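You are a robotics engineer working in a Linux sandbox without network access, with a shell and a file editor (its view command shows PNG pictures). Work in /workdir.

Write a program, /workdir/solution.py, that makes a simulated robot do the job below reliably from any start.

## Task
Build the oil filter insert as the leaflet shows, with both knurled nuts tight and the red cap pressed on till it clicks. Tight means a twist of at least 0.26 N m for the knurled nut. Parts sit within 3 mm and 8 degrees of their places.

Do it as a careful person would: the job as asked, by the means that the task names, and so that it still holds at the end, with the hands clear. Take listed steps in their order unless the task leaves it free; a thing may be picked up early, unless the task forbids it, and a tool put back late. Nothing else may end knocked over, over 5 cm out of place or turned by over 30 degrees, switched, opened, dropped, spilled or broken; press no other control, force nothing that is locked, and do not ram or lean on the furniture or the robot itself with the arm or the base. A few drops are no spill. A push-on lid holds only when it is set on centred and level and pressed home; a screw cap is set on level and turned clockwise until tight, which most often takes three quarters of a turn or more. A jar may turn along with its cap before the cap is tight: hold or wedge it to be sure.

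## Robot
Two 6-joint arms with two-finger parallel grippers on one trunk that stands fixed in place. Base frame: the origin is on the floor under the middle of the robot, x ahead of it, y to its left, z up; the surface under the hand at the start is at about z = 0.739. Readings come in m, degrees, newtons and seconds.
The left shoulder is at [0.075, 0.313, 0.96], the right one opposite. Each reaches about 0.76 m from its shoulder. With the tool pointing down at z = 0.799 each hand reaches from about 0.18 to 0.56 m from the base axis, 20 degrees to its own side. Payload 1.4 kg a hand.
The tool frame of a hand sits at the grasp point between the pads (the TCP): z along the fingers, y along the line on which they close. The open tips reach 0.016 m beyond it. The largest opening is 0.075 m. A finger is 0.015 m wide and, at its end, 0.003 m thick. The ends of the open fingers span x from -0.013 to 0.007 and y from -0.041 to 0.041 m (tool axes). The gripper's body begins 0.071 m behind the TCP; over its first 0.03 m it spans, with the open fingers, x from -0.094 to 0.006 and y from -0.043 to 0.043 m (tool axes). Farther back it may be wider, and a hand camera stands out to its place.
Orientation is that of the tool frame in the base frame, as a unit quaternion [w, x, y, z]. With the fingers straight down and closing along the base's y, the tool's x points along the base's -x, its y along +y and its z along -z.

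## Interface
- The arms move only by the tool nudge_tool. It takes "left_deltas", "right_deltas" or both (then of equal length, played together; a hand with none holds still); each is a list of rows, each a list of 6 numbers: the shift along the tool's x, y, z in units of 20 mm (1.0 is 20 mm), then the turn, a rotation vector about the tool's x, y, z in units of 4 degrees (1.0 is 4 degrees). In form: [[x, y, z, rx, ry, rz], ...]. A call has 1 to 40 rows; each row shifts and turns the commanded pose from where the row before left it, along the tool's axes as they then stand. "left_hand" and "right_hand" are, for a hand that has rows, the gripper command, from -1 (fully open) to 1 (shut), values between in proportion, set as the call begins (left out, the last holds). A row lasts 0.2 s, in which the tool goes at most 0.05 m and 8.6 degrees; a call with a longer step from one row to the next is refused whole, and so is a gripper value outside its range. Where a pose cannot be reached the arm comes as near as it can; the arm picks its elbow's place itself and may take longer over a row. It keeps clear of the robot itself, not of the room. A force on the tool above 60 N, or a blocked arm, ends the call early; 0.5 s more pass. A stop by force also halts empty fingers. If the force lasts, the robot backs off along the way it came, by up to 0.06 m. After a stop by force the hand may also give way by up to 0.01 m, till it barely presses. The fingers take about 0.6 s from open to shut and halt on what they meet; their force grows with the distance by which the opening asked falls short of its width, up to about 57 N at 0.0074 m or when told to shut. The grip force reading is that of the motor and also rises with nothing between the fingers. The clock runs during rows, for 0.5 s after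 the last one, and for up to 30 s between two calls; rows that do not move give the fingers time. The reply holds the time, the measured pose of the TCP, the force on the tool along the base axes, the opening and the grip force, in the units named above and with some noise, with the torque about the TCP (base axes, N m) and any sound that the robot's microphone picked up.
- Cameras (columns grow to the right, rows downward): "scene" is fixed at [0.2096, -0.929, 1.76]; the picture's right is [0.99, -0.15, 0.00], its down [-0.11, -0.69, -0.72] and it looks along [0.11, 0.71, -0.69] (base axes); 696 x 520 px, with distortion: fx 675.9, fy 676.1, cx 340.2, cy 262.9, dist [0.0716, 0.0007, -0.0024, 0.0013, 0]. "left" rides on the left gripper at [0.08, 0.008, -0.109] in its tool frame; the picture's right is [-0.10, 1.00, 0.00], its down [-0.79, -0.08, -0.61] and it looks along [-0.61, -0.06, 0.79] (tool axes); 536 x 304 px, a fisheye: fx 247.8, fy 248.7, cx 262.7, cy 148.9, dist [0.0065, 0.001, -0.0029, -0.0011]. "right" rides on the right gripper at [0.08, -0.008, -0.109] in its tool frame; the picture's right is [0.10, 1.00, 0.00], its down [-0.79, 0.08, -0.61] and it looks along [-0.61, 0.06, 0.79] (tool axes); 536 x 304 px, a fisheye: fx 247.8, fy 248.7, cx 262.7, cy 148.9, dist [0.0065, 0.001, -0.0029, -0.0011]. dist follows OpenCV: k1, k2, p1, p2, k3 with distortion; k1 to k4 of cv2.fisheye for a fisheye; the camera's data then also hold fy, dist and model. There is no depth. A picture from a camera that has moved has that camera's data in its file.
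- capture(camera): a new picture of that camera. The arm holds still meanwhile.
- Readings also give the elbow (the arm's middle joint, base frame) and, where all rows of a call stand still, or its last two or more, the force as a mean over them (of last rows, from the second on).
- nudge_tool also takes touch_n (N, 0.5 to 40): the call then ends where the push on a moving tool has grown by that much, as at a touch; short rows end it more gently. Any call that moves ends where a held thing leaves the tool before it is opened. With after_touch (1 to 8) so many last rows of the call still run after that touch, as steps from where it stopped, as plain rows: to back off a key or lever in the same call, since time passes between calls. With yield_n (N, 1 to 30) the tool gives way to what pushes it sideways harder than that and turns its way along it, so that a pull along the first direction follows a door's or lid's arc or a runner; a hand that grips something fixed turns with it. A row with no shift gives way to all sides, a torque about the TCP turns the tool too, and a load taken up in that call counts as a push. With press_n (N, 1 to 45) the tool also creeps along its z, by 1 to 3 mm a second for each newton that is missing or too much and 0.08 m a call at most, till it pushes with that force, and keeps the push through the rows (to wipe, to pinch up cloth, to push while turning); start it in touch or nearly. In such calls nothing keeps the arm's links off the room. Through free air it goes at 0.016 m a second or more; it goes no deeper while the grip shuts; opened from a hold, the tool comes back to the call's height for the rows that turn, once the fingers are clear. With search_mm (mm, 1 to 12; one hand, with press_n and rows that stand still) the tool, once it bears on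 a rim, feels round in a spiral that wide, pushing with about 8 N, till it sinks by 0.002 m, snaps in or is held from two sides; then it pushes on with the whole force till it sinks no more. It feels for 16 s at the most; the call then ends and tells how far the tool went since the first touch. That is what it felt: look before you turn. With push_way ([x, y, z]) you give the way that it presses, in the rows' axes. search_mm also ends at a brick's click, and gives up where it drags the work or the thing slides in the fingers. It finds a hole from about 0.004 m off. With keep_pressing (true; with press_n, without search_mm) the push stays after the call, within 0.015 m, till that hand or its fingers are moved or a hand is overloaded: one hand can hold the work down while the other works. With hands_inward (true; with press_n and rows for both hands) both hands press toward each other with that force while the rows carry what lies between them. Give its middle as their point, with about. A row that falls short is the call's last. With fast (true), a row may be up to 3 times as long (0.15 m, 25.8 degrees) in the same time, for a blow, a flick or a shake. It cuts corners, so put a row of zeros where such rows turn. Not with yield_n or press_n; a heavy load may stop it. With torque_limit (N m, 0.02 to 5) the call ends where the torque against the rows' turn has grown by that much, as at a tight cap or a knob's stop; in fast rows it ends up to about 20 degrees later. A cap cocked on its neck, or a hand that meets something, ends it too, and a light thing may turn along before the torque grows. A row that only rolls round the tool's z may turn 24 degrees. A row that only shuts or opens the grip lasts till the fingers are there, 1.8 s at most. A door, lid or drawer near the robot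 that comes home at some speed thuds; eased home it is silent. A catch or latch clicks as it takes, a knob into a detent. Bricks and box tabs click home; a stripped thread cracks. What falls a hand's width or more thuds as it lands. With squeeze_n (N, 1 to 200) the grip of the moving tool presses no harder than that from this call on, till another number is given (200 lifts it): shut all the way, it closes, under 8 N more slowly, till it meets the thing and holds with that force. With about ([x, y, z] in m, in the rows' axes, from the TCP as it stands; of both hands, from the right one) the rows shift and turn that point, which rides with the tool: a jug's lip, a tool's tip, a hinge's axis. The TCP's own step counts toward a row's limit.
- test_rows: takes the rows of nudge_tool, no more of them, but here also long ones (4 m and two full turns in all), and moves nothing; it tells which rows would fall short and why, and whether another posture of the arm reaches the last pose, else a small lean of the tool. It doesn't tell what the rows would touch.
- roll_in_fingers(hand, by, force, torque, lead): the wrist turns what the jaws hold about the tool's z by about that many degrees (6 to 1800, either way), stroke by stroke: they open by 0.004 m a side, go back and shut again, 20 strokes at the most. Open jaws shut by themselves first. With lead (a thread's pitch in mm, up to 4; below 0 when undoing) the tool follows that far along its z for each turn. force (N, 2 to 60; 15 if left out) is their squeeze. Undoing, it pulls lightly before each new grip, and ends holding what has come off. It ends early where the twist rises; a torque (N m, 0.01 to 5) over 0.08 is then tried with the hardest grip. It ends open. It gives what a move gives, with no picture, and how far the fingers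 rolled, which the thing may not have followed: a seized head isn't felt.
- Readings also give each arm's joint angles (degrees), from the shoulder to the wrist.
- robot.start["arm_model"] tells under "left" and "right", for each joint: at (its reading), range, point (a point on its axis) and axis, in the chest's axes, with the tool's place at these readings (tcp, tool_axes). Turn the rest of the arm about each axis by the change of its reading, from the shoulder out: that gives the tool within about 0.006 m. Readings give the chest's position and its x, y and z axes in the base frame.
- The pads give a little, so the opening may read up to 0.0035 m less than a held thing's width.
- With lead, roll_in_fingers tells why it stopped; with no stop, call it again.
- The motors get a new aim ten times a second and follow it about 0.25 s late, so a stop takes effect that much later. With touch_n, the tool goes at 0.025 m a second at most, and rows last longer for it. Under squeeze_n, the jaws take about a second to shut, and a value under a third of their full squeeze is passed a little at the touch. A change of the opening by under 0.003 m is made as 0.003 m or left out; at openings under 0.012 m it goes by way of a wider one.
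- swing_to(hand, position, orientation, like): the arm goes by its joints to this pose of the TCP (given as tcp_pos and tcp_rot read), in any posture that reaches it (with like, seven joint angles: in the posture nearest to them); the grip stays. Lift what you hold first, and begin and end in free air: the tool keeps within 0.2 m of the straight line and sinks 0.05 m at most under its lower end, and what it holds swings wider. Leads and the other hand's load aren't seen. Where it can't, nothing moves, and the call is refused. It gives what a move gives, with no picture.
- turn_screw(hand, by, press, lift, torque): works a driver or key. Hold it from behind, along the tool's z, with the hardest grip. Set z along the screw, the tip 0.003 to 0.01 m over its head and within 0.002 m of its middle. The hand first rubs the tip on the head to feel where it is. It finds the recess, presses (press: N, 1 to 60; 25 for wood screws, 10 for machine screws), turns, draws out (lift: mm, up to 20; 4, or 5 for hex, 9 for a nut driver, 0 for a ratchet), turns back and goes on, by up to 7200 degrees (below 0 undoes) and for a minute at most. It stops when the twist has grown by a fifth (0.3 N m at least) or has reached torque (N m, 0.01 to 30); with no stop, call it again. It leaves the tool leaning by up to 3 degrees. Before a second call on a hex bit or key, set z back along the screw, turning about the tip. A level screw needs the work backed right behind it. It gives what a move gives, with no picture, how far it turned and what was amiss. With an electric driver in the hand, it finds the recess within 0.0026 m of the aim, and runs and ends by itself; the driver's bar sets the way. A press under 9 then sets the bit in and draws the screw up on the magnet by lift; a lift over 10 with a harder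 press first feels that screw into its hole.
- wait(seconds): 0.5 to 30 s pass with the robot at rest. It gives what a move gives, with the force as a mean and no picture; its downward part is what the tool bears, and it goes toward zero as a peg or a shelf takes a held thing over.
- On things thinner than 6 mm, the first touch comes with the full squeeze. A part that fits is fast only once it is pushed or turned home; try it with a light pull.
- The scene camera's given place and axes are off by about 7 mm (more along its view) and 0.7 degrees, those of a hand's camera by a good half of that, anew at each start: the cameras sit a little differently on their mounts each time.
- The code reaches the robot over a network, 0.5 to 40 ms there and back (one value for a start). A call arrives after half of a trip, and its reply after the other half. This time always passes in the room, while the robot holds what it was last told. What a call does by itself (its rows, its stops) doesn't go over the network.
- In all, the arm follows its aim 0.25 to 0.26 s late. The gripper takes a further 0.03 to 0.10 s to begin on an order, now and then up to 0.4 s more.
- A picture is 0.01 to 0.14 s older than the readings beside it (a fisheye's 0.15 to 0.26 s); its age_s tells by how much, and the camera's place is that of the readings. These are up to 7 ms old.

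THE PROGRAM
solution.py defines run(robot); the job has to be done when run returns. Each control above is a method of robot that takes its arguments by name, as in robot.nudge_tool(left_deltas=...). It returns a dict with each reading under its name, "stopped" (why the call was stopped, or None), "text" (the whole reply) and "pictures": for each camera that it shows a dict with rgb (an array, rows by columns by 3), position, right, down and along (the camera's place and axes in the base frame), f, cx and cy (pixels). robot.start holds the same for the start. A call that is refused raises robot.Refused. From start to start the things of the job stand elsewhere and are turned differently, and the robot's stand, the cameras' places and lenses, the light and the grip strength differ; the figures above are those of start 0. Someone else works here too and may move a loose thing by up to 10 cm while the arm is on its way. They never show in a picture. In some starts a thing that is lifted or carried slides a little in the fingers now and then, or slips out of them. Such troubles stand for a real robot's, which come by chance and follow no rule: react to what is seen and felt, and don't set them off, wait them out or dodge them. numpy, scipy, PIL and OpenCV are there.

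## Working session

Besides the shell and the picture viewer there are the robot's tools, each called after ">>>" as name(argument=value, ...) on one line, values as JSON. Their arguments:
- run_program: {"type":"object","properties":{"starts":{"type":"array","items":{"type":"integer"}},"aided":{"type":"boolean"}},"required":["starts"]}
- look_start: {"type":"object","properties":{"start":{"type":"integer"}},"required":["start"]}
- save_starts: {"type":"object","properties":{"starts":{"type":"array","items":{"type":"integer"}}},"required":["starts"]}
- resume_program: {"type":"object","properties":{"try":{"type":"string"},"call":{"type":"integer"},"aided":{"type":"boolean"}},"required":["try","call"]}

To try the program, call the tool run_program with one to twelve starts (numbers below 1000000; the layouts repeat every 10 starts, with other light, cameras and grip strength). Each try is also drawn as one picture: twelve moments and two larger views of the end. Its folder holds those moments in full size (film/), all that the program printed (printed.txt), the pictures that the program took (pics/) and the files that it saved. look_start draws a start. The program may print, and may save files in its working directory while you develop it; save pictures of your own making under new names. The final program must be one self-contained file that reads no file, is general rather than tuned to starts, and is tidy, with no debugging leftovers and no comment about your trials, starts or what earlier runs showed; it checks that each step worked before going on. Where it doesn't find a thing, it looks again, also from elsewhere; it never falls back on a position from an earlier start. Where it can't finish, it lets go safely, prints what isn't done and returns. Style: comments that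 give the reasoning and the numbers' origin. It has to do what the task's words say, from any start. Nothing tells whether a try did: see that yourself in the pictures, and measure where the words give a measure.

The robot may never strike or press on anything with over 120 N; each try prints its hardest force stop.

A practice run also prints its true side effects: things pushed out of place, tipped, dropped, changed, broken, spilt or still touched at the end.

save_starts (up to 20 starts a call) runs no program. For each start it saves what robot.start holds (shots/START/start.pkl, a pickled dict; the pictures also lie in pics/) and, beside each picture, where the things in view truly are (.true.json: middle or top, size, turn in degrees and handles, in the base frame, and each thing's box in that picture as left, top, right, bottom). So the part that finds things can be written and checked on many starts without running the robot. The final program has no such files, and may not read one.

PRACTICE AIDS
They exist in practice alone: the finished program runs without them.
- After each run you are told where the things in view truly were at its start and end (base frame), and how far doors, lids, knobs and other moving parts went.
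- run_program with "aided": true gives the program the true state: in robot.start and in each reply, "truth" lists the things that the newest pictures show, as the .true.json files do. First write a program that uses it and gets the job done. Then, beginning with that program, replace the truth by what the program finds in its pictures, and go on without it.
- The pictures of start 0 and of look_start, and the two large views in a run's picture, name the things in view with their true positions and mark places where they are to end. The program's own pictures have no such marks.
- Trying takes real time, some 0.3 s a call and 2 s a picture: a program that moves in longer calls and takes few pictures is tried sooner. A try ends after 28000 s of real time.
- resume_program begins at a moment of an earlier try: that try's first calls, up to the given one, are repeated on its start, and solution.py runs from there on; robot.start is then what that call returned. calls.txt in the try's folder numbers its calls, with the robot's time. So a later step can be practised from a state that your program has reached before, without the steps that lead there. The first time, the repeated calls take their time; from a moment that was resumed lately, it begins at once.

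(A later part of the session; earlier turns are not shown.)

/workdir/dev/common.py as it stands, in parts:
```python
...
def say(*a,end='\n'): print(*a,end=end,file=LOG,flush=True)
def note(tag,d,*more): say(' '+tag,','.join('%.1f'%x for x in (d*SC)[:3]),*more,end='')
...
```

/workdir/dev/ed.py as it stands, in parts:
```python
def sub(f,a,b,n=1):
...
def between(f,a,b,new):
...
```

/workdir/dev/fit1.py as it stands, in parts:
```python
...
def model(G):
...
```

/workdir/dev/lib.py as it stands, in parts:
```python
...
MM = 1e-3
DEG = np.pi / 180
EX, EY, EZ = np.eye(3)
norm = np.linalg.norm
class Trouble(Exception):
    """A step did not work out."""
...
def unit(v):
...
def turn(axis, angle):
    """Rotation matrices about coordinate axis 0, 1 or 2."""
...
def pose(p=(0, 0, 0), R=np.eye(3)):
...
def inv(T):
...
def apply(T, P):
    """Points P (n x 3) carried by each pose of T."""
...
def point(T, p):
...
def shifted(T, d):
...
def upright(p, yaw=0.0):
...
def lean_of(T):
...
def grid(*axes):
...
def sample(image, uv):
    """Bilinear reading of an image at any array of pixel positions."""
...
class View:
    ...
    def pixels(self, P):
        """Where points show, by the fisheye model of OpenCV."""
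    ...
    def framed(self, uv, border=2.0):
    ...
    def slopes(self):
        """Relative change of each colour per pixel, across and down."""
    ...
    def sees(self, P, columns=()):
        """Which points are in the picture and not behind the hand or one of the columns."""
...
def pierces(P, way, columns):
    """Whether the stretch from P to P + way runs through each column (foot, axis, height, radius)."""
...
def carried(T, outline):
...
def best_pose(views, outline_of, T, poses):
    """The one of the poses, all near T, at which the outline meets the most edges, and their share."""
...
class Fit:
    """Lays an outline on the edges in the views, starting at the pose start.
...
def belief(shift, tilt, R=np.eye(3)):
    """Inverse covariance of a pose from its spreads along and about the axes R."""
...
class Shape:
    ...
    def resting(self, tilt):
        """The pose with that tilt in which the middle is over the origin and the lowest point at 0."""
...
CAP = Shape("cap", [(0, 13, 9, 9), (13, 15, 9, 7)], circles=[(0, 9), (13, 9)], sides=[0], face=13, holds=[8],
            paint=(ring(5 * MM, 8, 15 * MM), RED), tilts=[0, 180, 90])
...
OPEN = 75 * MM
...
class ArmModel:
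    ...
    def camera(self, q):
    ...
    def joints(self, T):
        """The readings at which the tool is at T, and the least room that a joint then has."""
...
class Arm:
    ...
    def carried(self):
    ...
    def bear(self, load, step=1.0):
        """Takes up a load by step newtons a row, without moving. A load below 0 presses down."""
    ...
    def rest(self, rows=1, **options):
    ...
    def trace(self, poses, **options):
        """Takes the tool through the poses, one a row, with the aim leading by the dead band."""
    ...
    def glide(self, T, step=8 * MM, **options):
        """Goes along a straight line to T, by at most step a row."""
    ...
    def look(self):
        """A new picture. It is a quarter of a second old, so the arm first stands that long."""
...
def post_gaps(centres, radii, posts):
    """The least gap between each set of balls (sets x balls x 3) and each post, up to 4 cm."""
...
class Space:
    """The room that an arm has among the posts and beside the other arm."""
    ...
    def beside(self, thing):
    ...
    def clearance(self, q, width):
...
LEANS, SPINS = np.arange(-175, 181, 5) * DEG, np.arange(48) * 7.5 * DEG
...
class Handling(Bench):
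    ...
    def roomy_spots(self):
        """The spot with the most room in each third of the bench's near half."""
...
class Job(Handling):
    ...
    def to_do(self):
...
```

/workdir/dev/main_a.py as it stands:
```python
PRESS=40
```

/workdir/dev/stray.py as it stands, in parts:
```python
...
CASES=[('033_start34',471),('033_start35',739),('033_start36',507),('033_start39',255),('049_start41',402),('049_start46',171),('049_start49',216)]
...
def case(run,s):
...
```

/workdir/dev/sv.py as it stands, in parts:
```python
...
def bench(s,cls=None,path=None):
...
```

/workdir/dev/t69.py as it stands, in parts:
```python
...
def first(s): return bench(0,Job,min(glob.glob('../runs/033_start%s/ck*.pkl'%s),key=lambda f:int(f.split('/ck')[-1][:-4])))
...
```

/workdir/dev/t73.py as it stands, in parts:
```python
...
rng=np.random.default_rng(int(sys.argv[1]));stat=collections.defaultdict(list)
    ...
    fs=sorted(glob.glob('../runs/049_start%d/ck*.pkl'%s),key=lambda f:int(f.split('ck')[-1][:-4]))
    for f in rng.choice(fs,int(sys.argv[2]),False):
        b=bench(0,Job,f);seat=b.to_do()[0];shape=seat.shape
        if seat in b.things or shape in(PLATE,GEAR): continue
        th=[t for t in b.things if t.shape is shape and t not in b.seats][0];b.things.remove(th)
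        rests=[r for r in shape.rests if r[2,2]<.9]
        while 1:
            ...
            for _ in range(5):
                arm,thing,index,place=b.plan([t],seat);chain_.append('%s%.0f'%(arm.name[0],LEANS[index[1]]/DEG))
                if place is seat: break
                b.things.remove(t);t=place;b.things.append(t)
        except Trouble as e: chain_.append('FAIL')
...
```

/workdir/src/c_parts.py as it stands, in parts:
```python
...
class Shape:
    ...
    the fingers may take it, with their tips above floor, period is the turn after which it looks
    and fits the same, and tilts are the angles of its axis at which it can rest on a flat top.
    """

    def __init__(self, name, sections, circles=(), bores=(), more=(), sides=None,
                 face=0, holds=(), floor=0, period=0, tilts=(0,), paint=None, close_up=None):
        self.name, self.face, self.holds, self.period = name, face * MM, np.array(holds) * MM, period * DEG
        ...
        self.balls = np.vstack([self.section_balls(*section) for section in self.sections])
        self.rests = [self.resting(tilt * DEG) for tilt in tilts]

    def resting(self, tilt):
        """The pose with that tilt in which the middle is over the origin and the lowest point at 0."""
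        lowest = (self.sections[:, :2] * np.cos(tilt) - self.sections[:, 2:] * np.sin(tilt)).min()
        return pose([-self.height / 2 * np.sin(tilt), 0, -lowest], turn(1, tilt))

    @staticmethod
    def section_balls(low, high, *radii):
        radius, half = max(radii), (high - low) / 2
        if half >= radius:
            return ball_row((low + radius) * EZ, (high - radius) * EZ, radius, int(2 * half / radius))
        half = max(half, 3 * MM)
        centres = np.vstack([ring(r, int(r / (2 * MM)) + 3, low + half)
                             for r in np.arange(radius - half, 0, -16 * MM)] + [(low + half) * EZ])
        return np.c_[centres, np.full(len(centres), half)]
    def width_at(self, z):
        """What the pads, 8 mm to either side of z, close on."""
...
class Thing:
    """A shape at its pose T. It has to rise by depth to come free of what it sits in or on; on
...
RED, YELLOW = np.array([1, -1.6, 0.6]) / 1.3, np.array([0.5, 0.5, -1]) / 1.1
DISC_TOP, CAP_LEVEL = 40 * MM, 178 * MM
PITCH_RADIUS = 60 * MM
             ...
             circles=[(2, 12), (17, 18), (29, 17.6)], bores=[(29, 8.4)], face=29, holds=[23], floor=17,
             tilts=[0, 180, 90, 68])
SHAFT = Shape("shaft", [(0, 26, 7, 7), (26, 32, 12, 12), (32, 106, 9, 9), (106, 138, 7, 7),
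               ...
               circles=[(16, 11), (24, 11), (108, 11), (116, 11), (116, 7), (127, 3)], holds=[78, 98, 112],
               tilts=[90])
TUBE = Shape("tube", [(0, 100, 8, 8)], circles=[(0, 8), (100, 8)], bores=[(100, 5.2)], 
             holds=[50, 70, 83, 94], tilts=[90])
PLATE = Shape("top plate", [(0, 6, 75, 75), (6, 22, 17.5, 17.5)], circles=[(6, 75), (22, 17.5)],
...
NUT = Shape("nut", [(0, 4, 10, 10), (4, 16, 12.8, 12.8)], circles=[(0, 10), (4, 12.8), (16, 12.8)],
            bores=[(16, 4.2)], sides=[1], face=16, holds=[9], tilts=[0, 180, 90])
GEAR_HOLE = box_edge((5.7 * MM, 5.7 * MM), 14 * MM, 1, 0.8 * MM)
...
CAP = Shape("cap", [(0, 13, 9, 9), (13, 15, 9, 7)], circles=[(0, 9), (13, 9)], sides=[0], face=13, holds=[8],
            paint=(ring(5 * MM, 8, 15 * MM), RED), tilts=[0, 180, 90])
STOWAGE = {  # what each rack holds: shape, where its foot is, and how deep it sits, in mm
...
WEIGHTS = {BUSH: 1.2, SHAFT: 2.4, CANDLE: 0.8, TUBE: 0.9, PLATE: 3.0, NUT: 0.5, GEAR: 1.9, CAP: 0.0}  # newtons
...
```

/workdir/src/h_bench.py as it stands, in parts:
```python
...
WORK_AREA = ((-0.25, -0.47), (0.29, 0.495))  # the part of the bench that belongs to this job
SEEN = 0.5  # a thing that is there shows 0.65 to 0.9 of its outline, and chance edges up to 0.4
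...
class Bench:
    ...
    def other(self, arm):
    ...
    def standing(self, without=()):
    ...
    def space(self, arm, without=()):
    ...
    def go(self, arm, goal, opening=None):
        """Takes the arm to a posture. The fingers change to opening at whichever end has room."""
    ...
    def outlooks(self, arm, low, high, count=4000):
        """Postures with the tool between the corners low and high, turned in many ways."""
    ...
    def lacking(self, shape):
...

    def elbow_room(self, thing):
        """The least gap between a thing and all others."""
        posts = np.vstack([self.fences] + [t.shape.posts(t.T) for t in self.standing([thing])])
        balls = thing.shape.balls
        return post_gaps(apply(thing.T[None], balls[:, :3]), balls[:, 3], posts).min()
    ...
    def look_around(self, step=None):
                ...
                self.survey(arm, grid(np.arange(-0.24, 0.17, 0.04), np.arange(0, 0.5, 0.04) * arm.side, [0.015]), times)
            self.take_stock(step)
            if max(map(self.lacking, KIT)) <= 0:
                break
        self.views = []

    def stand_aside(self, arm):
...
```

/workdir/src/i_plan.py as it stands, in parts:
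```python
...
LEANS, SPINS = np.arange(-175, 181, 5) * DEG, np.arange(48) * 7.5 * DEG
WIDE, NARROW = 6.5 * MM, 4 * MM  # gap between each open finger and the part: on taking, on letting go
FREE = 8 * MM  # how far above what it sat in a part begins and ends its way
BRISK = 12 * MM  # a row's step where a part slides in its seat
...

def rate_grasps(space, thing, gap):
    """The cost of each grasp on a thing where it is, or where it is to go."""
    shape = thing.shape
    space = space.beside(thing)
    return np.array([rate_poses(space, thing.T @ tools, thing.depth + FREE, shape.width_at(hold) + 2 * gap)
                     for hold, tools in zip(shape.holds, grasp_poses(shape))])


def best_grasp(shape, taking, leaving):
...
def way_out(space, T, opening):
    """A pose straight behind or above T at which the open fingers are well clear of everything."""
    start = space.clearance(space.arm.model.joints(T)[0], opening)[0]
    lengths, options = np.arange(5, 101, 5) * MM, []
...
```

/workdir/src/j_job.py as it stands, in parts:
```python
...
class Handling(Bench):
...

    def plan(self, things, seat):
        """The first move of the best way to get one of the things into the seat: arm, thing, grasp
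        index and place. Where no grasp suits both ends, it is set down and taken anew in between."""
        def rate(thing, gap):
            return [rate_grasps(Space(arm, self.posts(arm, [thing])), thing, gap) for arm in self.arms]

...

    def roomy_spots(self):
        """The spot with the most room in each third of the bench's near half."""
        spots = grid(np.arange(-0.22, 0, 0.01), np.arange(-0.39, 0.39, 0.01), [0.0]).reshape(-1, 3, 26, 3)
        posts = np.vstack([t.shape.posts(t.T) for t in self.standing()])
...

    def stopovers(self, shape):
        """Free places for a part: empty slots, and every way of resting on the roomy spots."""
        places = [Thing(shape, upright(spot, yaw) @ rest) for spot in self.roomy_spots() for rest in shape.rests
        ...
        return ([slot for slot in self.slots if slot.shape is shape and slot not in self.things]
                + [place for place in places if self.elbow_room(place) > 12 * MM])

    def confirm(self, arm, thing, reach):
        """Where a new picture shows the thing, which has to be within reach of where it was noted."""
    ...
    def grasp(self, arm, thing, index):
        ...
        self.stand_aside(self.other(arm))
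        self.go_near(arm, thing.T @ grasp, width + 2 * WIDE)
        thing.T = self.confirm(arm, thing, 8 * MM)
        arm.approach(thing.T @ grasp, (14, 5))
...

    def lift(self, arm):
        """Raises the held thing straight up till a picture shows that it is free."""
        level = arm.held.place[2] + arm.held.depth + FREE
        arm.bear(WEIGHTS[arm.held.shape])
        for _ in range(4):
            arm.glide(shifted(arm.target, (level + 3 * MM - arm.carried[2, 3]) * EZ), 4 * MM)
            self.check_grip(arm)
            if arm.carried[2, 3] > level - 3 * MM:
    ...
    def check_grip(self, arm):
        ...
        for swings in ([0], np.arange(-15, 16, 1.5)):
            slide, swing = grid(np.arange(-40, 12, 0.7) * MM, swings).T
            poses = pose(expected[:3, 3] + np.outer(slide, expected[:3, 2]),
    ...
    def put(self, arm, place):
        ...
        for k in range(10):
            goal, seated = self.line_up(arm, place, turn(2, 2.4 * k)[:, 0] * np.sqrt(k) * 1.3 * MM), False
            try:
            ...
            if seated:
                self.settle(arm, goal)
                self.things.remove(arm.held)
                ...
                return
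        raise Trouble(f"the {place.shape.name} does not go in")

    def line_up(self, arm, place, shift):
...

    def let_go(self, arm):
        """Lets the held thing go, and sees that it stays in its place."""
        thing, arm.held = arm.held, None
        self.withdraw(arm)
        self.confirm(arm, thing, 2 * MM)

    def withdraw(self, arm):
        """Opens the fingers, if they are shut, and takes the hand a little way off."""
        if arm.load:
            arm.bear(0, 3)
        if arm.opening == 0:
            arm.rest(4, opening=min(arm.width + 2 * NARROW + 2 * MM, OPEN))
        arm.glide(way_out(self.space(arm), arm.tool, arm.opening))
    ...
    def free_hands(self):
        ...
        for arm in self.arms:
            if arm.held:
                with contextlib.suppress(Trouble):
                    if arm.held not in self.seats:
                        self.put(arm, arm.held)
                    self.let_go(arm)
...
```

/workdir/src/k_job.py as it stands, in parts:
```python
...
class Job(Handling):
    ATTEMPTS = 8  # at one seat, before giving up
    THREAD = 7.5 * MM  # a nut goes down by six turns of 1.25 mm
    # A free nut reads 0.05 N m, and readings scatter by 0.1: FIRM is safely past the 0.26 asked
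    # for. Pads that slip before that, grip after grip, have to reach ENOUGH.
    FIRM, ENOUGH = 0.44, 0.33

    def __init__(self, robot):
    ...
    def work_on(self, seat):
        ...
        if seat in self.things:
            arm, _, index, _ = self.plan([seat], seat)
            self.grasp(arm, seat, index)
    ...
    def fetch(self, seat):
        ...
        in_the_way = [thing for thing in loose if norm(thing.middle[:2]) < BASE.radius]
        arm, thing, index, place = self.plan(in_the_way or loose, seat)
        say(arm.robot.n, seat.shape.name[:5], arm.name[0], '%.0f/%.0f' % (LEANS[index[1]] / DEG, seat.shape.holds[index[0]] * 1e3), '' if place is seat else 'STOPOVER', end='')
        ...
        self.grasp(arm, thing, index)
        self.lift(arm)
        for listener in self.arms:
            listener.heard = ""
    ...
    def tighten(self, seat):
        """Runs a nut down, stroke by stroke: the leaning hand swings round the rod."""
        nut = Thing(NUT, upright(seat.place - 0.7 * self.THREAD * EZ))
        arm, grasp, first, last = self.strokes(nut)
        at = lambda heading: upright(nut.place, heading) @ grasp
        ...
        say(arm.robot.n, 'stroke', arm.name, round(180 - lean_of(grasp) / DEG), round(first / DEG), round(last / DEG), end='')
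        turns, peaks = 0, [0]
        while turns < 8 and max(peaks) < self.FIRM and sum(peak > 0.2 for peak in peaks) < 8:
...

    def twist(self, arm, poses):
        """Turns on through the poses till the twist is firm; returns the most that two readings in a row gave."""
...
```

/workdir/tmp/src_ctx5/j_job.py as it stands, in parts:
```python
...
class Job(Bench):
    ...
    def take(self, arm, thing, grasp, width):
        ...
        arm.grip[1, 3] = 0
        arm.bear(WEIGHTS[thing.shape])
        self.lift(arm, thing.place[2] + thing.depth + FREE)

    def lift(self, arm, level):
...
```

```bash
cd /workdir; cp -r src tmp/src_ctx10; cat > src/h_a_search.py <<'E'


# ---------------------------------------------------------------- parts that have fallen

def contrasts(view, blur):
    """Two complex numbers for each pixel: its edge, with twice the normal's angle, and the way in
    which the colour gets cooler. Steel is cooler than wood; brass, bronze and red are warmer."""
    gx, gy = view.slopes()
    slope = gx + 1j * gy
    edge, cooler = (slope * slope).mean(2), slope[..., 2] - slope[..., 0]
    both = np.dstack([edge / (abs(edge) + 0.1 ** 2), cooler / np.hypot(abs(cooler), 0.12)])
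    inside = view.framed(np.dstack(np.meshgrid(*map(np.arange, view.size))), 4)[..., None]
    return cv2.GaussianBlur(both.view(np.float32) * inside, (0, 0), blur) * inside


def rim_contrast(view, shape, middles, axes, blur):
    """How well each point of a shape's rim shows, for many middles and axes. Pixels are complex here."""
    z, radius, angle, warmth = np.float32(shape.rim.T)
    marks = middles[:, None] + axes[:, None] * [[-0.5], [0], [0.5]] * shape.height
    marks, t = np.complex64(view.pixels(marks) @ [1, 1j]), 2 * z / float(shape.height) - 1
    way = unit(marks[:, 2:] - marks[:, :1])
    far = np.float32(norm(middles - view.eye, axis=1, keepdims=True))
    roundness = np.float32(abs(((middles - view.eye) * axes).sum(1, keepdims=True))) / far + 1e-3
    uv = marks @ np.array([t * (t - 1) / 2, 1 - t * t, t * (t + 1) / 2])
    uv += way * float(view.focus[0]) / far * radius * (1j * np.cos(angle) + roundness * np.sin(angle))
    undo = np.conj(way * (1j * roundness * np.cos(angle) + np.sin(angle)))
    undo /= abs(undo) + 1e-12
    found = sample(contrasts(view, blur), np.stack([uv.real, uv.imag], -1)).view(np.complex64)
    return ((found[..., 0] * undo + warmth * found[..., 1]) * undo).real


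class Search:
    """Seeks a part that rests in any way between the corners low and high: on the bench, on one of
    the posts, or with an end on each. Random guesses are scored, and the best are varied."""
    CELL = 5 * MM

    def __init__(self, views, low, high, posts, fences, columns):
        axes = [np.arange(a, b, self.CELL) for a, b in zip(low, high)]
        self.views, self.low, self.size, self.spots = views, np.array(low), list(map(len, axes)), grid(*axes, [-0.1])
        over = lambda posts: post_gaps(self.spots[:, None], np.zeros(1), posts)
        # Nothing stays on top of a narrow post, so that is put out of sight.
        tops = np.where(posts[:, 4] + posts[:, 5] > 15 * MM, posts[:, 6], 1.0)
        self.ground, fenced = ((over(posts) < 4 * MM) * tops).max(1), over(fences).min(1) < -15 * MM
        self.spots[:, 2] = self.ground + 12 * MM
        self.seen = np.array([v.sees(self.spots, columns) & (norm(self.spots - v.eye, axis=1) < 0.5) for v in views])
        # Guesses go where all views show some contrast.
        busy = [sample(cv2.GaussianBlur(norm(contrasts(v, 0.5), axis=2), (0, 0), 6), v.pixels(self.spots)) for v in views]
        count = self.seen.sum(0)
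        self.odds = np.exp(2 * (self.seen * np.log(np.add(busy, 0.01))).sum(0) / np.maximum(count, 1))
        self.odds = self.odds * (count > 1) * ~fenced + 1e-9

    def cell(self, P):
        steps = np.round((P[..., :2] - self.low) / self.CELL).astype(np.int32)
        return np.ravel_multi_index(np.moveaxis(steps, -1, 0), self.size, "clip")

    def laid(self, shape, guesses):
        """Poses for rows of x, y, yaw and rest. A part lies on the highest line that joins a point of
        the ground before its middle with one behind."""
        spans = np.linspace(0.04, 0.44, 5) * max(shape.height, 2 * shape.radius)
        reach = turn(2, guesses[:, 2])[:, :2, 0] * spans[:, None, None]
        before, behind = (zip(spans, self.ground[self.cell(guesses[:, :2] + side * reach)]) for side in (1, -1))
        level, slope = np.full((2, len(guesses)), -1.0)
        for (a, front), (b, back) in itertools.product(before, behind):
            middle = (front * b + back * a) / (a + b)
            level, slope = np.maximum(level, middle), np.where(middle > level, (front - back) / (a + b), slope)
        R = turn(2, guesses[:, 2]) @ turn(1, -np.arctan(slope))
        return pose(np.c_[guesses[:, :2], level + (abs(slope) > 0.8)], R) @ np.array(shape.rests)[guesses[:, 3].astype(int)]

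    def scores(self, shape, poses, blur):
        """Of two opposite points of the rim the fainter counts, so that a lone edge gains nothing."""
        cells = self.cell(apply(poses, np.outer(shape.rim[:, 0], EZ)))
        middles, total = point(poses, shape.height / 2 * EZ), np.zeros(cells.shape, np.float32)
        for view, seen in zip(self.views, self.seen):
            some = seen[cells].any(1) & (middles[:, 2] < 0.2)
            total[some] += seen[cells[some]] * rim_contrast(view, shape, middles[some], poses[some, :3, 2], blur)
        total /= self.seen.sum(0)[cells] + 1
        return np.minimum(total[:, ::2], total[:, 1::2]).mean(1)

    def poses(self, shape, rng):
        """The likely poses, the best first."""
        count = int(np.clip(3 * len(self.spots), 12000, 60000))
        spots = self.spots[rng.choice(len(self.spots), count, p=self.odds / self.odds.sum()), :2]
        guesses = np.c_[spots, rng.uniform(0, 2 * np.pi, count), rng.integers(len(shape.rests), size=count)]
        for blur, keep, brood in ((2.5, 1000, 20), (1.5, 300, 40), (0.8, 150, 40), (0.5, 100, 1)):
            order = np.argsort(-self.scores(shape, self.laid(shape, guesses), blur))
            # Only the best of like guesses goes on, or one find would crowd out all others.
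            _, firsts = np.unique(np.round(guesses[order] / [6 * MM, 6 * MM, 2, 1]), axis=0, return_index=True)
            guesses = np.repeat(guesses[order[np.sort(firsts)[:keep]]], brood, 0)
            noise = rng.normal(size=guesses.shape) * blur * (np.arange(len(guesses)) % brood > 0)[:, None]
            guesses[:, :2] += noise[:, :2] * MM + turn(2, guesses[:, 2])[:, :2, 0] * noise[:, 3:] * shape.height / 25
            guesses[:, 2] += noise[:, 2] * 2 * MM / shape.height
        return self.laid(shape, guesses)
E
python3 - <<'E'
import sys; sys.path.insert(0,'dev')
from ed import *
f='src/c_parts.py'
sub(f,'''    and fits the same, and tilts are the angles of its axis at which it can rest on a flat top.
''','''    and fits the same, tilts are the angles of its axis at which it can rest on a flat top, and
    warm are the sections of brass, bronze or red plastic.
''')
sub(f,"tilts=(0,), paint=None","tilts=(0,), warm=(), paint=None")
sub(f,'''for tilt in tilts]
''','''for tilt in tilts]
        self.rim = self.rim_points(warm)

    def rim_points(self, warm):
        """Opposite pairs of points on the silhouette: z, radius, angle from its side toward its top
        end, and 1 where the part is warmer in colour than the bench, or -1."""
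        rows = []
        for k, (low, high, r0, r1) in enumerate(self.sections):
            count, warmth = int((high - low) / min(18 * MM, self.height / 3) + 0.75), 1 if k in warm else -1
            rows += [(low + t * (high - low), r0 + t * (r1 - r0), angle, warmth)
                     for t in (np.arange(count) + 0.5) / count for angle in (0, np.pi)]
        for angle in np.linspace(0, np.pi, 3 if self.height > 4 * self.radius else 5)[1:-1]:
            rows += [(0, self.sections[0, 2], angle - np.pi, warmth), (self.height, r1, angle, warmth)]
        return np.array(rows)
''')
sub(f,"tilts=[0, 180, 90, 68])","tilts=[0, 180, 90, 68], warm=[0, 1, 2])")
sub(f,"""               tilts=[90])
TUBE""","""               tilts=[90, 0], warm=[1, 3])
TUBE""")
sub(f,"""bores=[(100, 5.2)], 
             holds=[50, 70, 83, 94], tilts=[90])""","""bores=[(100, 5.2)],
             holds=[50, 70, 83, 94], tilts=[90, 0])""")
sub(f,"holds=[9], tilts=[0, 180, 90])","holds=[9], tilts=[0, 180, 90], warm=[0, 1])")
sub(f,"RED), tilts=[0, 180, 90])","RED), tilts=[0, 180, 90], warm=[0, 1])")

f='src/h_bench.py'
sub(f,'''    def elbow_room(self, thing):
        """The least gap between a thing and all others."""
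        posts = np.vstack([self.fences] + [t.shape.posts(t.T) for t in self.standing([thing])])
''','''    def seek(self, shape):
        """Looks closely at the spots where a fallen part most likely is; tells if it was found."""
        def likely(views, low, high):
            posts = np.vstack([t.shape.posts(t.T) for t in self.standing()])
            search = Search(views, low, high, posts, self.fences, self.columns())
            return [Thing(shape, T) for T in search.poses(shape, self.rng)]

        guesses = likely(self.views, *WORK_AREA)
        for _ in range(3):
            if guesses:
                middle, reach = guesses[0].middle, shape.height / 4 + 15 * MM
                views = self.close_views(guesses[0])
                support, T = max((self.weigh(thing, views) for thing in likely(views, middle[:2] - reach, middle[:2] + reach)[:30]),
                                 key=lambda weighed: weighed[0])
                note('sought ' + shape.name[:4], np.r_[point(T, shape.height / 2 * EZ), 0, 0, 0], round(lean_of(T) / DEG), int(support * 100))
                if support > SEEN:
                    self.things.append(Thing(shape, T))
                    return True
                guesses = [guess for guess in guesses if norm(guess.middle - middle) > reach]
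        return False

    def close_views(self, thing, count=3):
        """Pictures of a thing from near by and from several sides."""
        arm = self.arms[int(thing.middle[1] < 0)]
        self.stand_aside(self.other(arm))
        marks = apply(thing.T, np.outer([0, 0.5, 1], thing.shape.height * EZ))
        low = [*thing.middle[:2] - [0.22, 0.15], marks[:, 2].max() + 0.07]
        q = self.outlooks(arm, low, np.add(low, [0.3, 0.3, 0.12]), 20000)
        sight, far = self.in_sight(arm, q, marks, 30)
        eyes, views = arm.model.camera(q)[:, :3, 3], []
        free = [~pierces(0 * eyes + mark, eyes - mark, self.columns()).any(1) for mark in marks]
        merit = (sight & np.transpose(free)).sum(1) - 10 * far.mean(1)
        best = np.argsort(-merit)[:600]
        q, eyes, merit = q[best], eyes[best], merit[best] - 10 * (self.space(arm).clearance(q[best], OPEN) < 20 * MM)
        for _ in range(count):
            self.go(arm, q[merit.argmax()])
            views.append(arm.look())
            self.sight_base(arm, views[-1])
            merit = merit - 1.5 * np.exp(-(norm(eyes - views[-1].eye, axis=1) / 0.1) ** 2)
        return views

    def weigh(self, thing, views):
        """How much of a guessed thing's outline the views show, and its fitted pose."""
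        shape, columns = thing.shape, self.columns()
        outline = lambda view, T: shape.outline(view, T, columns)
        spins = thing.T @ pose(R=turn(2, np.arange(0, shape.period + 1e-6, DEG)))
        start, _ = best_pose(views, outline, thing.T, spins)
        prior = belief(2 * MM, [2 * DEG, 2 * DEG, 2 * DEG if shape.period else 1e-4], start[:3, :3])
        T = Fit(views, outline, start, prior, windows=(4, 3, 2)).T
        # Each view is a pixel or so off in its own way.
        return np.mean([Fit([view], outline, T, 16 * prior, windows=(2, 1.5)).support for view in views]), T

    def elbow_room(self, thing):
        """The least gap between a thing and all others."""
        posts = np.vstack([self.fences] + [t.shape.posts(t.T) for t in self.standing([thing])])
''')
sub(f,'''            self.take_stock(step)
            if max''','''            self.take_stock(step)
            for shape in WEIGHTS:
                while self.lacking(shape) > 0 and self.seek(shape):
                    print(f"Found a stray {shape.name}.")
            if max''')
E
dev/build.sh main_a.py; cd dev; cat > t75.py <<'E'
from stray import *
for run,s in CASES:
    b,odd=case(run,s);b.take_stock(b.to_do()[0].shape)
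    for shape,c,tilt in odd:
        t0=time.time();posts=np.vstack([t.shape.posts(t.T) for t in b.standing()])
        S=Search(b.views,*WORK_AREA,posts,b.fences,b.columns());t1=time.time();P=S.poses(shape,b.rng);sc=S.scores(shape,P,.5)
        M=point(P,shape.height/2*EZ);keep=[]
        for k in range(len(P)):
            if all(norm(M[k]-M[j])>shape.height/4+.015 for j in keep): keep.append(k)
        print(run[-2:],shape.name,tilt,*['%.2f@%.0f/%.0f'%(sc[k],norm(M[k]-c)*1e3,lean_of(P[k])/DEG) for k in keep[:4]],'%.1f %.1fs'%(t1-t0,time.time()-t1))
import resource;print(resource.getrusage(0).ru_maxrss/1e3)
E
python3 t75.py
```

```text
2135 solution.py
ATTR? fit any 1655
34 shaft 92 0.51@7/92 0.41@351/92 0.39@900/92 0.32@61/107 0.9 2.6s
35 bush 68 1.02@13/68 0.56@90/108 0.53@94/90 0.51@112/50 0.9 2.4s
35 candle 90 0.62@173/90 0.45@68/90 0.35@114/90 0.35@11/90 1.0 2.6s
35 candle 90 0.66@17/90 0.45@227/90 0.35@160/102 0.35@275/90 0.9 2.6s
35 top plate 173 0.24@136/29 0.22@164/0 0.21@177/0 0.20@300/0 0.9 2.4s
35 shaft 92 0.60@8/92 0.47@231/92 0.42@58/92 0.9 2.8s
36 bush 68 0.77@7/68 0.46@263/25 0.45@199/25 1.1 2.3s
39 bush 68 0.96@3/68 0.39@488/68 0.9 2.0s
39 shaft 92 0.51@26/92 0.44@40/92 0.34@278/92 0.34@82/92 0.9 2.2s
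41 candle 90 0.79@7/90 0.40@200/90 0.40@52/90 0.8 2.0s
46 bush 90 1.03@6/90 0.46@497/90 0.8 1.7s
49 bush 25 0.89@12/68 0.56@302/180 0.53@286/0 0.9 1.9s
336.724
```

```bash
cd /workdir; python3 - <<'E'
import sys; sys.path.insert(0,'dev')
from ed import *
f='src/i_plan.py'
sub(f,'''def rate_grasps(space, thing, gap):
    """The cost of each grasp on a thing where it is, or where it is to go."""
    shape = thing.shape
    space = space.beside(thing)
    return np.array([rate_poses(space, thing.T @ tools, thing.depth + FREE, shape.width_at(hold) + 2 * gap)
''','''def rate_grasps(space, thing, gap):
    """The cost of each grasp on a thing where it is, or where it is to go. At a pinch, the hand
    may brush the bench and what is low."""
    shape = thing.shape
    space = space.beside(thing)
    leeway = np.r_[space.posts[:, 6] < DISC_TOP + 5 * MM, 1, 0, 0] * 3 * MM * (gap == PINCH)
    return np.array([rate_poses(space, thing.T @ tools, thing.depth + FREE, shape.width_at(hold) + 2 * gap, leeway)
''')
sub(f,'''WIDE, NARROW = 6.5 * MM, 4 * MM  # gap between each open finger and the part: on taking, on letting go
''','''WIDE, NARROW, PINCH = 6.5 * MM, 4 * MM, 3 * MM  # between open finger and part: on taking, on letting go, at least
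''')
between(f,'    start = space.clearance(space.arm.model.joints(T)[0]',None,'''    lengths, options = np.arange(0, 101, 5) * MM, []
    for up, back in ((1, 0), (1, 1), (0, 1), (-0.4, 1)):
        poses = shifted(T, lengths[:, None] * unit(up * EZ - back * T[:3, 2]))
        q, room = space.arm.model.joints(poses)
        gaps = space.clearance(q, opening)
        reached = np.logical_and.accumulate(room > min(room[0], 0) - 0.8 * DEG) & (lengths > 0)
        pinched = np.maximum.accumulate(np.maximum(min(gaps[0], 4 * MM) - MM - gaps, 0))
        merit = np.minimum(gaps, 15 * MM) - 0.1 * abs(lengths - 45 * MM) + 0.01 * np.minimum(room, 5 * DEG)
        options += zip((merit - 5 * pinched)[reached], poses[reached])
    if not options:
        raise Trouble("the hand has no way out")
    return max(options, key=lambda option: option[0])[1]
''')
f='src/j_job.py'
between(f,'    def plan(self','    def roomy_spots','''    def plan(self, things, seat, gaps=(WIDE, NARROW)):
        """The first move of the best way to get one of the things into the seat: arm, thing, grasp
        index and place. Where no grasp suits both ends, it is set down and taken anew in between."""
        def rate(thing, gap=gaps[0]):
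            absent = [thing] if thing in things else things
            return [rate_grasps(Space(arm, self.posts(arm, absent)), thing, gap) for arm in self.arms]

        def best_move(taking):
            moves = [(np.inf,)]
            for place, (onward, leaving) in goals.items():
                for arm, *costs in zip(self.arms, taking, leaving):
                    cost, index = best_grasp(seat.shape, *costs)
                    moves.append((cost + onward, arm, index, place))
            return min(moves, key=lambda move: move[0])

        starts, goals, stops = {thing: rate(thing) for thing in things}, {seat: (0, rate(seat, gaps[1]))}, None
        for _ in range(4):
            thing = min(starts, key=lambda thing: best_move(starts[thing])[0])
            cost, *move = best_move(starts[thing])
            if cost < np.inf:
                return thing, *move
            stops = stops or {stop: rate(stop) for stop in self.stopovers(seat.shape)}
            goals = {stop: (best_move(costs)[0], costs) for stop, costs in stops.items()}
        if PINCH in gaps:
            raise Trouble(f"no hand can bring a {seat.shape.name} to its place")
        return self.plan(things, seat, (PINCH, PINCH))

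''')
sub(f,"            absent = [thing] if thing in things else things\n","")
sub(f,"self.posts(arm, absent)","self.posts(arm, [thing])")
sub(f,"into the seat: arm, thing, grasp","into the seat: thing, arm, grasp")
sub(f,"np.arange(-0.22, 0, 0.01)","np.arange(-0.18, 0.02, 0.01)")
sub(f,'''        """Free places for a part: empty slots, and every way of resting on the roomy spots."""''','''        """Free places for a part: empty slots, and every steady way of resting on the roomy spots."""''')
sub(f,"for place in places if self.elbow_room(place) > 12 * MM])","for place in places if place.middle[2] < 30 * MM and self.elbow_room(place) > 12 * MM])")
sub(f,'''        self.go_near(arm, thing.T @ grasp, width + 2 * WIDE)
''','''        room = self.space(arm, [thing]).gaps(arm.model.joints(thing.T @ grasp[None])[0], width)[0, :-3].min()
        self.go_near(arm, thing.T @ grasp, width + 2 * np.clip(room, PINCH, WIDE))
''')
sub(f,'''    def lift(self, arm):
        """Raises the held thing straight up till a picture shows that it is free."""
        level = arm.held.place[2] + arm.held.depth + FREE
        arm.bear(WEIGHTS[arm.held.shape])
        for _ in range(4):
            arm.glide(shifted(arm.target, (level + 3 * MM - arm.carried[2, 3]) * EZ), 4 * MM)
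''','''    def lift(self, arm, place, step):
        """Raises the held thing straight up till a picture shows that it is free of the place."""
        level = place.place[2] + place.depth + FREE
        for _ in range(4):
            arm.glide(shifted(arm.target, max(level + 3 * MM - arm.carried[2, 3], 0) * EZ), step)
''')
sub(f,"np.arange(-40, 12, 0.7) * MM","np.arange(-min(shape.height / 2, 65 * MM), 12 * MM, 0.7 * MM)")
between(f,"            goal, seated = self.line_up","                self.settle(arm, goal)",'''            goal = self.line_up(arm, place, turn(2, 2.4 * k)[:, 0] * np.sqrt(k) * 1.3 * MM)
            try:
                seated = self.lower(arm, goal, place)
            except Trouble:
                if not arm.held:
                    raise
                self.lift(arm, place, BRISK)
                raise
            if seated:
''')
sub(f,'''                if not arm.held:
                    raise
                self.lift(arm, place, BRISK)
                raise
''','''                if arm.held:
                    self.lift(arm, place, BRISK)
                raise
''')
sub(f,'''                return
        raise Trouble(f"the {place.shape.name} does not go in")''','''                return
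            self.lift(arm, place, BRISK)
        raise Trouble(f"the {place.shape.name} does not go in")''')
sub(f,'''        self.confirm(arm, thing, 2 * MM)
''','''        self.confirm(arm, thing, 2 * MM if thing.depth else 8 * MM)
''')
f='src/k_job.py'
sub(f,"arm, _, index, _ = self.plan","_, arm, index, _ = self.plan")
sub(f,"arm, thing, index, place = self.plan","thing, arm, index, place = self.plan")
sub(f,"        self.lift(arm)\n","        arm.bear(WEIGHTS[thing.shape])\n        self.lift(arm, thing, 4 * MM)\n")
sub(f,'''    THREAD = 7.5 * MM  # a nut goes down by six turns of 1.25 mm
    # A free nut reads 0.05 N m, and readings scatter by 0.1: FIRM is safely past the 0.26 asked
    # for. Pads that slip before that, grip after grip, have to reach ENOUGH.
    FIRM, ENOUGH = 0.44, 0.33
''','''    # A free nut reads 0.05 N m, and readings scatter by 0.1: FIRM is safely past the 0.26 asked
    # for. Pads that creep before that have to show ENOUGH, which is less than they gave in motion.
    FIRM, ENOUGH = 0.44, 0.29
''')
sub(f,'''        """Runs a nut down, stroke by stroke: the leaning hand swings round the rod."""
        nut = Thing(NUT, upright(seat.place - 0.7 * self.THREAD * EZ))
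''','''        """Runs a nut down by its six turns, stroke by stroke: the leaning hand swings round the rod."""
        nut = Thing(NUT, upright([*seat.place[:2], PLATE_TOP + MM]))
''')
between(f,"        turns, peaks = 0, [0]","    def twist",'''        turns, peaks = 0, []  # peaks are the twists reached since the nut last ran freely
        # Joint friction alone can pass 0.2 N m, so before the last turn it takes more to count.
        while turns < 9 and len(peaks) < 8 and sum(peak > self.FIRM for peak in peaks) < 1 + (turns < 5.5):
            arm.rest(4, opening=0)
            if abs(arm.width - 2 * NUT.radius) > 4 * MM:
                raise Trouble("the fingers missed the nut")
            step, limit = (3 * DEG, 0.2) if turns > 5.5 or peaks else (6 * DEG, 0.4)
            stopped = arm.trace(arc(first, last, step), torque_limit=limit)
            reached = heading(arm.tool)
            turns += max(first - reached, 10 * DEG) / (2 * np.pi)
            peaks = peaks if first - reached < 45 * DEG else []
            # The faster the turn, the more twist creeping pads pass on.
            onward = np.arange(reached, last, -(2 + len(peaks) / 2) * DEG)[1:9]
            if stopped and len(onward):
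                say('\\n  turns %.2f' % turns, arm.robot.n, end='')
                peaks = [peak for peak in peaks + [self.twist(arm, at(onward))] if peak > 0.2]
            arm.rest(3, opening=opening)
            arm.trace(arc(heading(arm.target), first, 6 * DEG))
            arm.droop = (arm.droop + arm.meant - arm.q) / 2
        self.withdraw(arm)
        if max(peaks, default=0) < self.ENOUGH:
            raise Trouble("the nut does not get tight")
        seat.T = upright([*seat.place[:2], PLATE_TOP])

''')
sub('src/c_parts.py',"DISC_TOP, CAP_LEVEL = 40 * MM, 178 * MM","DISC_TOP, PLATE_TOP, CAP_LEVEL = 40 * MM, 146 * MM, 178 * MM")
sub('dev/t73.py',"arm,thing,index,place=","thing,arm,index,place=")
sub('dev/t73.py',"        th=[t for t in b.things if t.shape is shape and t not in b.seats][0];b.things.remove(th)\n","""        loose=[t for t in b.things if t.shape is shape and t not in b.seats];th=loose[rng.integers(len(loose))];todo=[s for s in b.to_do() if s.shape is shape]
        b.things=[t for t in b.things if t not in loose]+todo[:-1];seat=todo[-1]
""")
sub('dev/t73.py',"for f in rng.choice(fs,int(sys.argv[2]),False):","for f in rng.choice(fs[:3]+fs[9:],int(sys.argv[2]),False):")
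E
dev/build.sh main_a.py; cd dev; (timeout 550 python3 t73.py 0 8 > ../tmp/o0.txt 2>&1 &) ; timeout 550 python3 t73.py 1 8 > ../tmp/o1.txt 2>&1; sleep 20; cat ../tmp/o0.txt ../tmp/o1.txt | sort -k2,2 -k5,5 | cut -c4- | sed 's/tilt/t/;s/room/r/;s/dir/d/' | paste - - | column -t -s$'\t'
```

```text
2144 solution.py
ATTR? fit any 1655bash: column: command not found
```

```bash
cd /workdir/dev; cat > t76.py <<'E'
import collections
S=collections.defaultdict(list)
for f in('../tmp/o0.txt','../tmp/o1.txt'):
    for l in open(f):
        t=l.split()
        if len(t)<8 or not t[0].isdigit(): print(l,end='');continue
        S[t[1],t[4]].append('F' if 'FAIL' in l else '>'.join(x[1:] for x in t[7:-1]))
        if 'FAIL' in l: print(l,end='')
for k in sorted(S): print(*k,*S[k])
E
python3 t76.py
```

```text
40 cap x-109 y253 tilt180 dir131 room20 FAIL 4s
40 nut x-118 y-35 tilt180 dir-170 room9 FAIL 3s
40 candle x-14 y-169 tilt90 dir-94 room0 FAIL 10s
42 nut x-111 y-134 tilt180 dir84 room6 FAIL 3s
42 cap x16 y140 tilt180 dir154 room40 FAIL 3s
43 candle x148 y-180 tilt90 dir4 room13 FAIL 11s
43 nut x38 y-275 tilt180 dir-114 room30 FAIL 4s
44 nut x-191 y45 tilt180 dir22 room32 FAIL 3s
48 nut x-118 y-39 tilt180 dir-165 room16 FAIL 3s
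48 nut x135 y-190 tilt180 dir-107 room40 FAIL 3s
40 nut x86 y-182 tilt180 dir-43 room40 FAIL 3s
42 nut x-52 y-127 tilt180 dir168 room5 FAIL 3s
43 nut x-159 y55 tilt180 dir-21 room40 FAIL 4s
43 nut x-64 y-327 tilt180 dir63 room40 FAIL 4s
43 cap x-167 y309 tilt180 dir140 room40 FAIL 3s
44 cap x-114 y17 tilt180 dir-171 room15 FAIL 3s
44 nut x-130 y86 tilt180 dir-23 room28 FAIL 3s
45 nut x41 y-177 tilt180 dir173 room40 FAIL 3s
45 nut x30 y-201 tilt180 dir-1 room40 FAIL 3s
47 cap x46 y180 tilt180 dir39 room40 FAIL 3s
bush tilt180 145>-40 145>60 145>65
bush tilt68 40 50 50
bush tilt90 110>30 65
candle tilt90 F -60 -40 F 140>-50 -60 -40 -40 65 60 65 60 75>65 -50 90>60 -60 70>60 60
cap tilt180 F F F F F
cap tilt90 60 80>60 75>60
nut tilt180 F F F F F F F F F F F F F
nut tilt90 130>60 -50 80>60 65 65 60 110>60 -40
shaft tilt92 65 80>60 -60 -95>60 80>60 -80>65 65 65
tube tilt90 60 -100>-60 120>60 -60>65 65 115>65 -60>35 -60>45 105>60 -60>40 65 -60 -60>65 60 60 -120>60
```

```bash
cd /workdir/dev; cat > t77.py <<'E'
from stray import *
b=bench(0,Job,'../runs/049_start43/ck769.pkl');a=b.arms[0]
for shape in NUT,CAP:
  st=b.stopovers(shape);print(len(st),[s.round(2) for s in b.roomy_spots()])
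  for gap in WIDE,PINCH:
    for tilt in 0,90,180:
        C=np.array([rate_grasps(Space(a,b.posts(a)),t,gap) for t in st if abs(lean_of(t.T)/DEG-tilt)<1]).min((0,1,3))
        print(shape.name,gap,tilt,*['%.0f'%l for l in LEANS[C<np.inf]/DEG])
E
python3 t77.py
```

```text
30 [array([-0.18, -0.39,  0.  ]), array([-0.18, -0.13,  0.  ]), array([-0.18,  0.13,  0.  ])]
nut 0.006500000000000001 0 -35 -30 -25 -20 -15 -10 -5 0 5 10 15 20 25 30 35 40 45 50
nut 0.006500000000000001 90 -125 -120 -115 -110 -105 -100 -95 -90 -85 -80 -75 -70 -65 -60 -55 -50 -45 -40 55 60 65 70 75 80 85 90 95 100 105 110 115 120 125 130 135 140
nut 0.006500000000000001 180 -175 -170 -165 -160 -155 -150 -145 -140 -135 -130 145 150 155 160 165 170 175 180
nut 0.003 0 -35 -30 -25 -20 -15 -10 -5 0 5 10 15 20 25 30 35 40 45 50
nut 0.003 90 -125 -120 -115 -110 -105 -100 -95 -90 -85 -80 -75 -70 -65 -60 -55 -50 -45 -40 55 60 65 70 75 80 85 90 95 100 105 110 115 120 125 130 135 140
nut 0.003 180 -175 -170 -165 -160 -155 -150 -145 -140 -135 -130 145 150 155 160 165 170 175 180
30 [array([-0.18, -0.39,  0.  ]), array([-0.18, -0.13,  0.  ]), array([-0.18,  0.13,  0.  ])]
cap 0.006500000000000001 0 -35 -30 -25 -20 -15 -10 -5 0 5 10 15 20 25 30 35 40 45 50
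cap 0.006500000000000001 90 -120 -115 -110 -105 -100 -95 -90 -85 -80 -75 -70 -65 -60 60 65 70 75 80 85 90 95 100 105 110 115 120
cap 0.006500000000000001 180 -175 -170 -165 -160 -155 -150 -145 -140 -135 -130 145 150 155 160 165 170 175 180
cap 0.003 0 -35 -30 -25 -20 -15 -10 -5 0 5 10 15 20 25 30 35 40 45 50
cap 0.003 90 -125 -120 -115 -110 -105 -100 -95 -90 -85 -80 -75 -70 -65 -60 -55 -50 -45 -40 55 60 65 70 75 80 85 90 95 100 105 110 115 120 125 130 135 140
cap 0.003 180 -175 -170 -165 -160 -155 -150 -145 -140 -135 -130 145 150 155 160 165 170 175 180
```

```bash
cd /workdir; python3 - <<'E'
import sys; sys.path.insert(0,'dev')
from ed import *
f='src/h_bench.py'
between(f,'    def seek(self, shape):','    def close_views','''    def guesses(self, shape, views, low, high):
        posts = np.vstack([t.shape.posts(t.T) for t in self.standing()])
        search = Search(views, low, high, posts, self.fences, self.columns())
        return [Thing(shape, T) for T in search.poses(shape, self.rng)]

    def seek(self, shape):
        """Examines the three spots where a fallen part most likely is; tells if it was found."""
        tried = []
        for guess in self.guesses(shape, self.views, *WORK_AREA):
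            if len(tried) < 3 and all(norm(guess.middle - middle) > 30 * MM for middle in tried):
                if self.examine(guess):
                    return True
                tried.append(guess.middle)
        return False

    def examine(self, guess):
        """Looks closely for a part about where it is guessed to be, and adds it to the things if it is there."""
        views, reach = self.close_views(guess), guess.shape.height / 4 + 15 * MM
        guesses = self.guesses(guess.shape, views, guess.middle[:2] - reach, guess.middle[:2] + reach)
        support, thing = max((self.weigh(guess, views) for guess in guesses[:30]), key=lambda weighed: weighed[0])
        note('sought ' + thing.shape.name[:4], np.r_[thing.middle, 0, 0, 0], round(lean_of(thing.T) / DEG), int(support * 100))
        if support > SEEN:
            self.things.append(thing)
        return support > SEEN

''')
sub(f,"and its fitted pose.","and the thing as fitted to them.")
sub(f,'''        return np.mean([Fit([view], outline, T, 16 * prior, windows=(2, 1.5)).support for view in views]), T
''','''        fits = [Fit([view], outline, T, 16 * prior, windows=(2, 1.5)) for view in views]
        return np.average([fit.support for fit in fits], weights=[fit.count + 1 for fit in fits]), Thing(shape, T)
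''')
f='src/j_job.py'
between(f,'    def stopovers(self','    def confirm','''    def stopovers(self, thing):
        """Free places for a thing: empty slots, and every steady way of resting on the roomy spots."""
        shape = thing.shape
        # So near the bench the hand tips by 85 degrees at most; from 102 a part falls onto its side by itself.
        rests = shape.rests + [shape.resting(102 * DEG)] * bool(thing.T[2, 2] < -0.9)
        places = [Thing(shape, upright(spot, yaw) @ rest) for spot in self.roomy_spots() for rest in rests
                  for yaw in np.arange(0, 360, 45 if abs(rest[2, 2]) < 0.9 or shape.period else 360) * DEG]
        return ([slot for slot in self.slots if slot.shape is shape and slot not in self.things]
                + [place for place in places if place.middle[2] < 30 * MM and self.elbow_room(place) > 12 * MM])

''')
sub(f,"self.stopovers(seat.shape)","self.stopovers(thing)")
between(f,'    def let_go(self','    def withdraw','''    def let_go(self, arm):
        """Lets the held thing go, and sees that it stays in its place, or how it comes to lie on the bench."""
        thing, arm.held = arm.held, None
        self.withdraw(arm)
        if thing.depth:
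            self.confirm(arm, thing, 2 * MM)
        else:
            self.things.remove(thing)
            if not self.examine(thing):
                raise Trouble(f"the {thing.shape.name} has rolled off")

''')
f='src/h_bench.py'
sub(f,'''        arm = self.arms[int(thing.middle[1] < 0)]
        self.stand_aside(self.other(arm))
''','''        arm, columns, fences = self.arms[int(thing.middle[1] < 0)], self.columns(), self.fences
        self.fences = np.vstack([fences, thing.shape.posts(thing.T)])
        self.stand_aside(self.other(arm))
''')
sub(f,'''        arm, columns, fences = self.arms[int(thing.middle[1] < 0)], self.columns(), self.fences
        self.fences = np.vstack([fences, thing.shape.posts(thing.T)])
''','''        arm, columns = self.arms[int(thing.middle[1] < 0)], self.columns([thing])
''')
sub(f,"eyes - mark, self.columns())","eyes - mark, columns)")
sub(f,'''        views, reach = self.close_views(guess), guess.shape.height / 4 + 15 * MM
''','''        self.things = self.standing([guess]) + [guess]
        views, reach = self.close_views(guess), guess.shape.height / 4 + 15 * MM
        self.things.remove(guess)
''')
sub('src/j_job.py','''        else:
            self.things.remove(thing)
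            if not self.examine(thing):
                raise Trouble(f"the {thing.shape.name} has rolled off")
''','''        elif not self.examine(thing):
            raise Trouble(f"the {thing.shape.name} has rolled off")
''')
sub('dev/t73.py',"b.things.remove(t);t=place;","b.things.remove(t);t=place if abs(lean_of(place.T)/DEG-102)>1 else Thing(shape,place.T@inv(shape.resting(102*DEG))@shape.resting(90*DEG));")
sub('dev/t73.py',"fs[:3]+fs[9:]","fs[13:]")
E
dev/build.sh main_a.py; cd dev; (timeout 550 python3 t73.py 0 3 > ../tmp/o0.txt 2>&1 &) ; timeout 550 python3 t73.py 1 3 > ../tmp/o1.txt 2>&1; sleep 10; python3 t76.py
```

```text
2157 solution.py
ATTR? fit any 1662
45 nut x-67 y-208 tilt90 dir54 room2 FAIL 3s
cap tilt180 145>60 145>60
cap tilt90 90>60 110>60 -115>85>60
nut tilt180 145>65 145>60 180>145>60 145>60 145>65
nut tilt90 F 100>60 120>60 90>60
```

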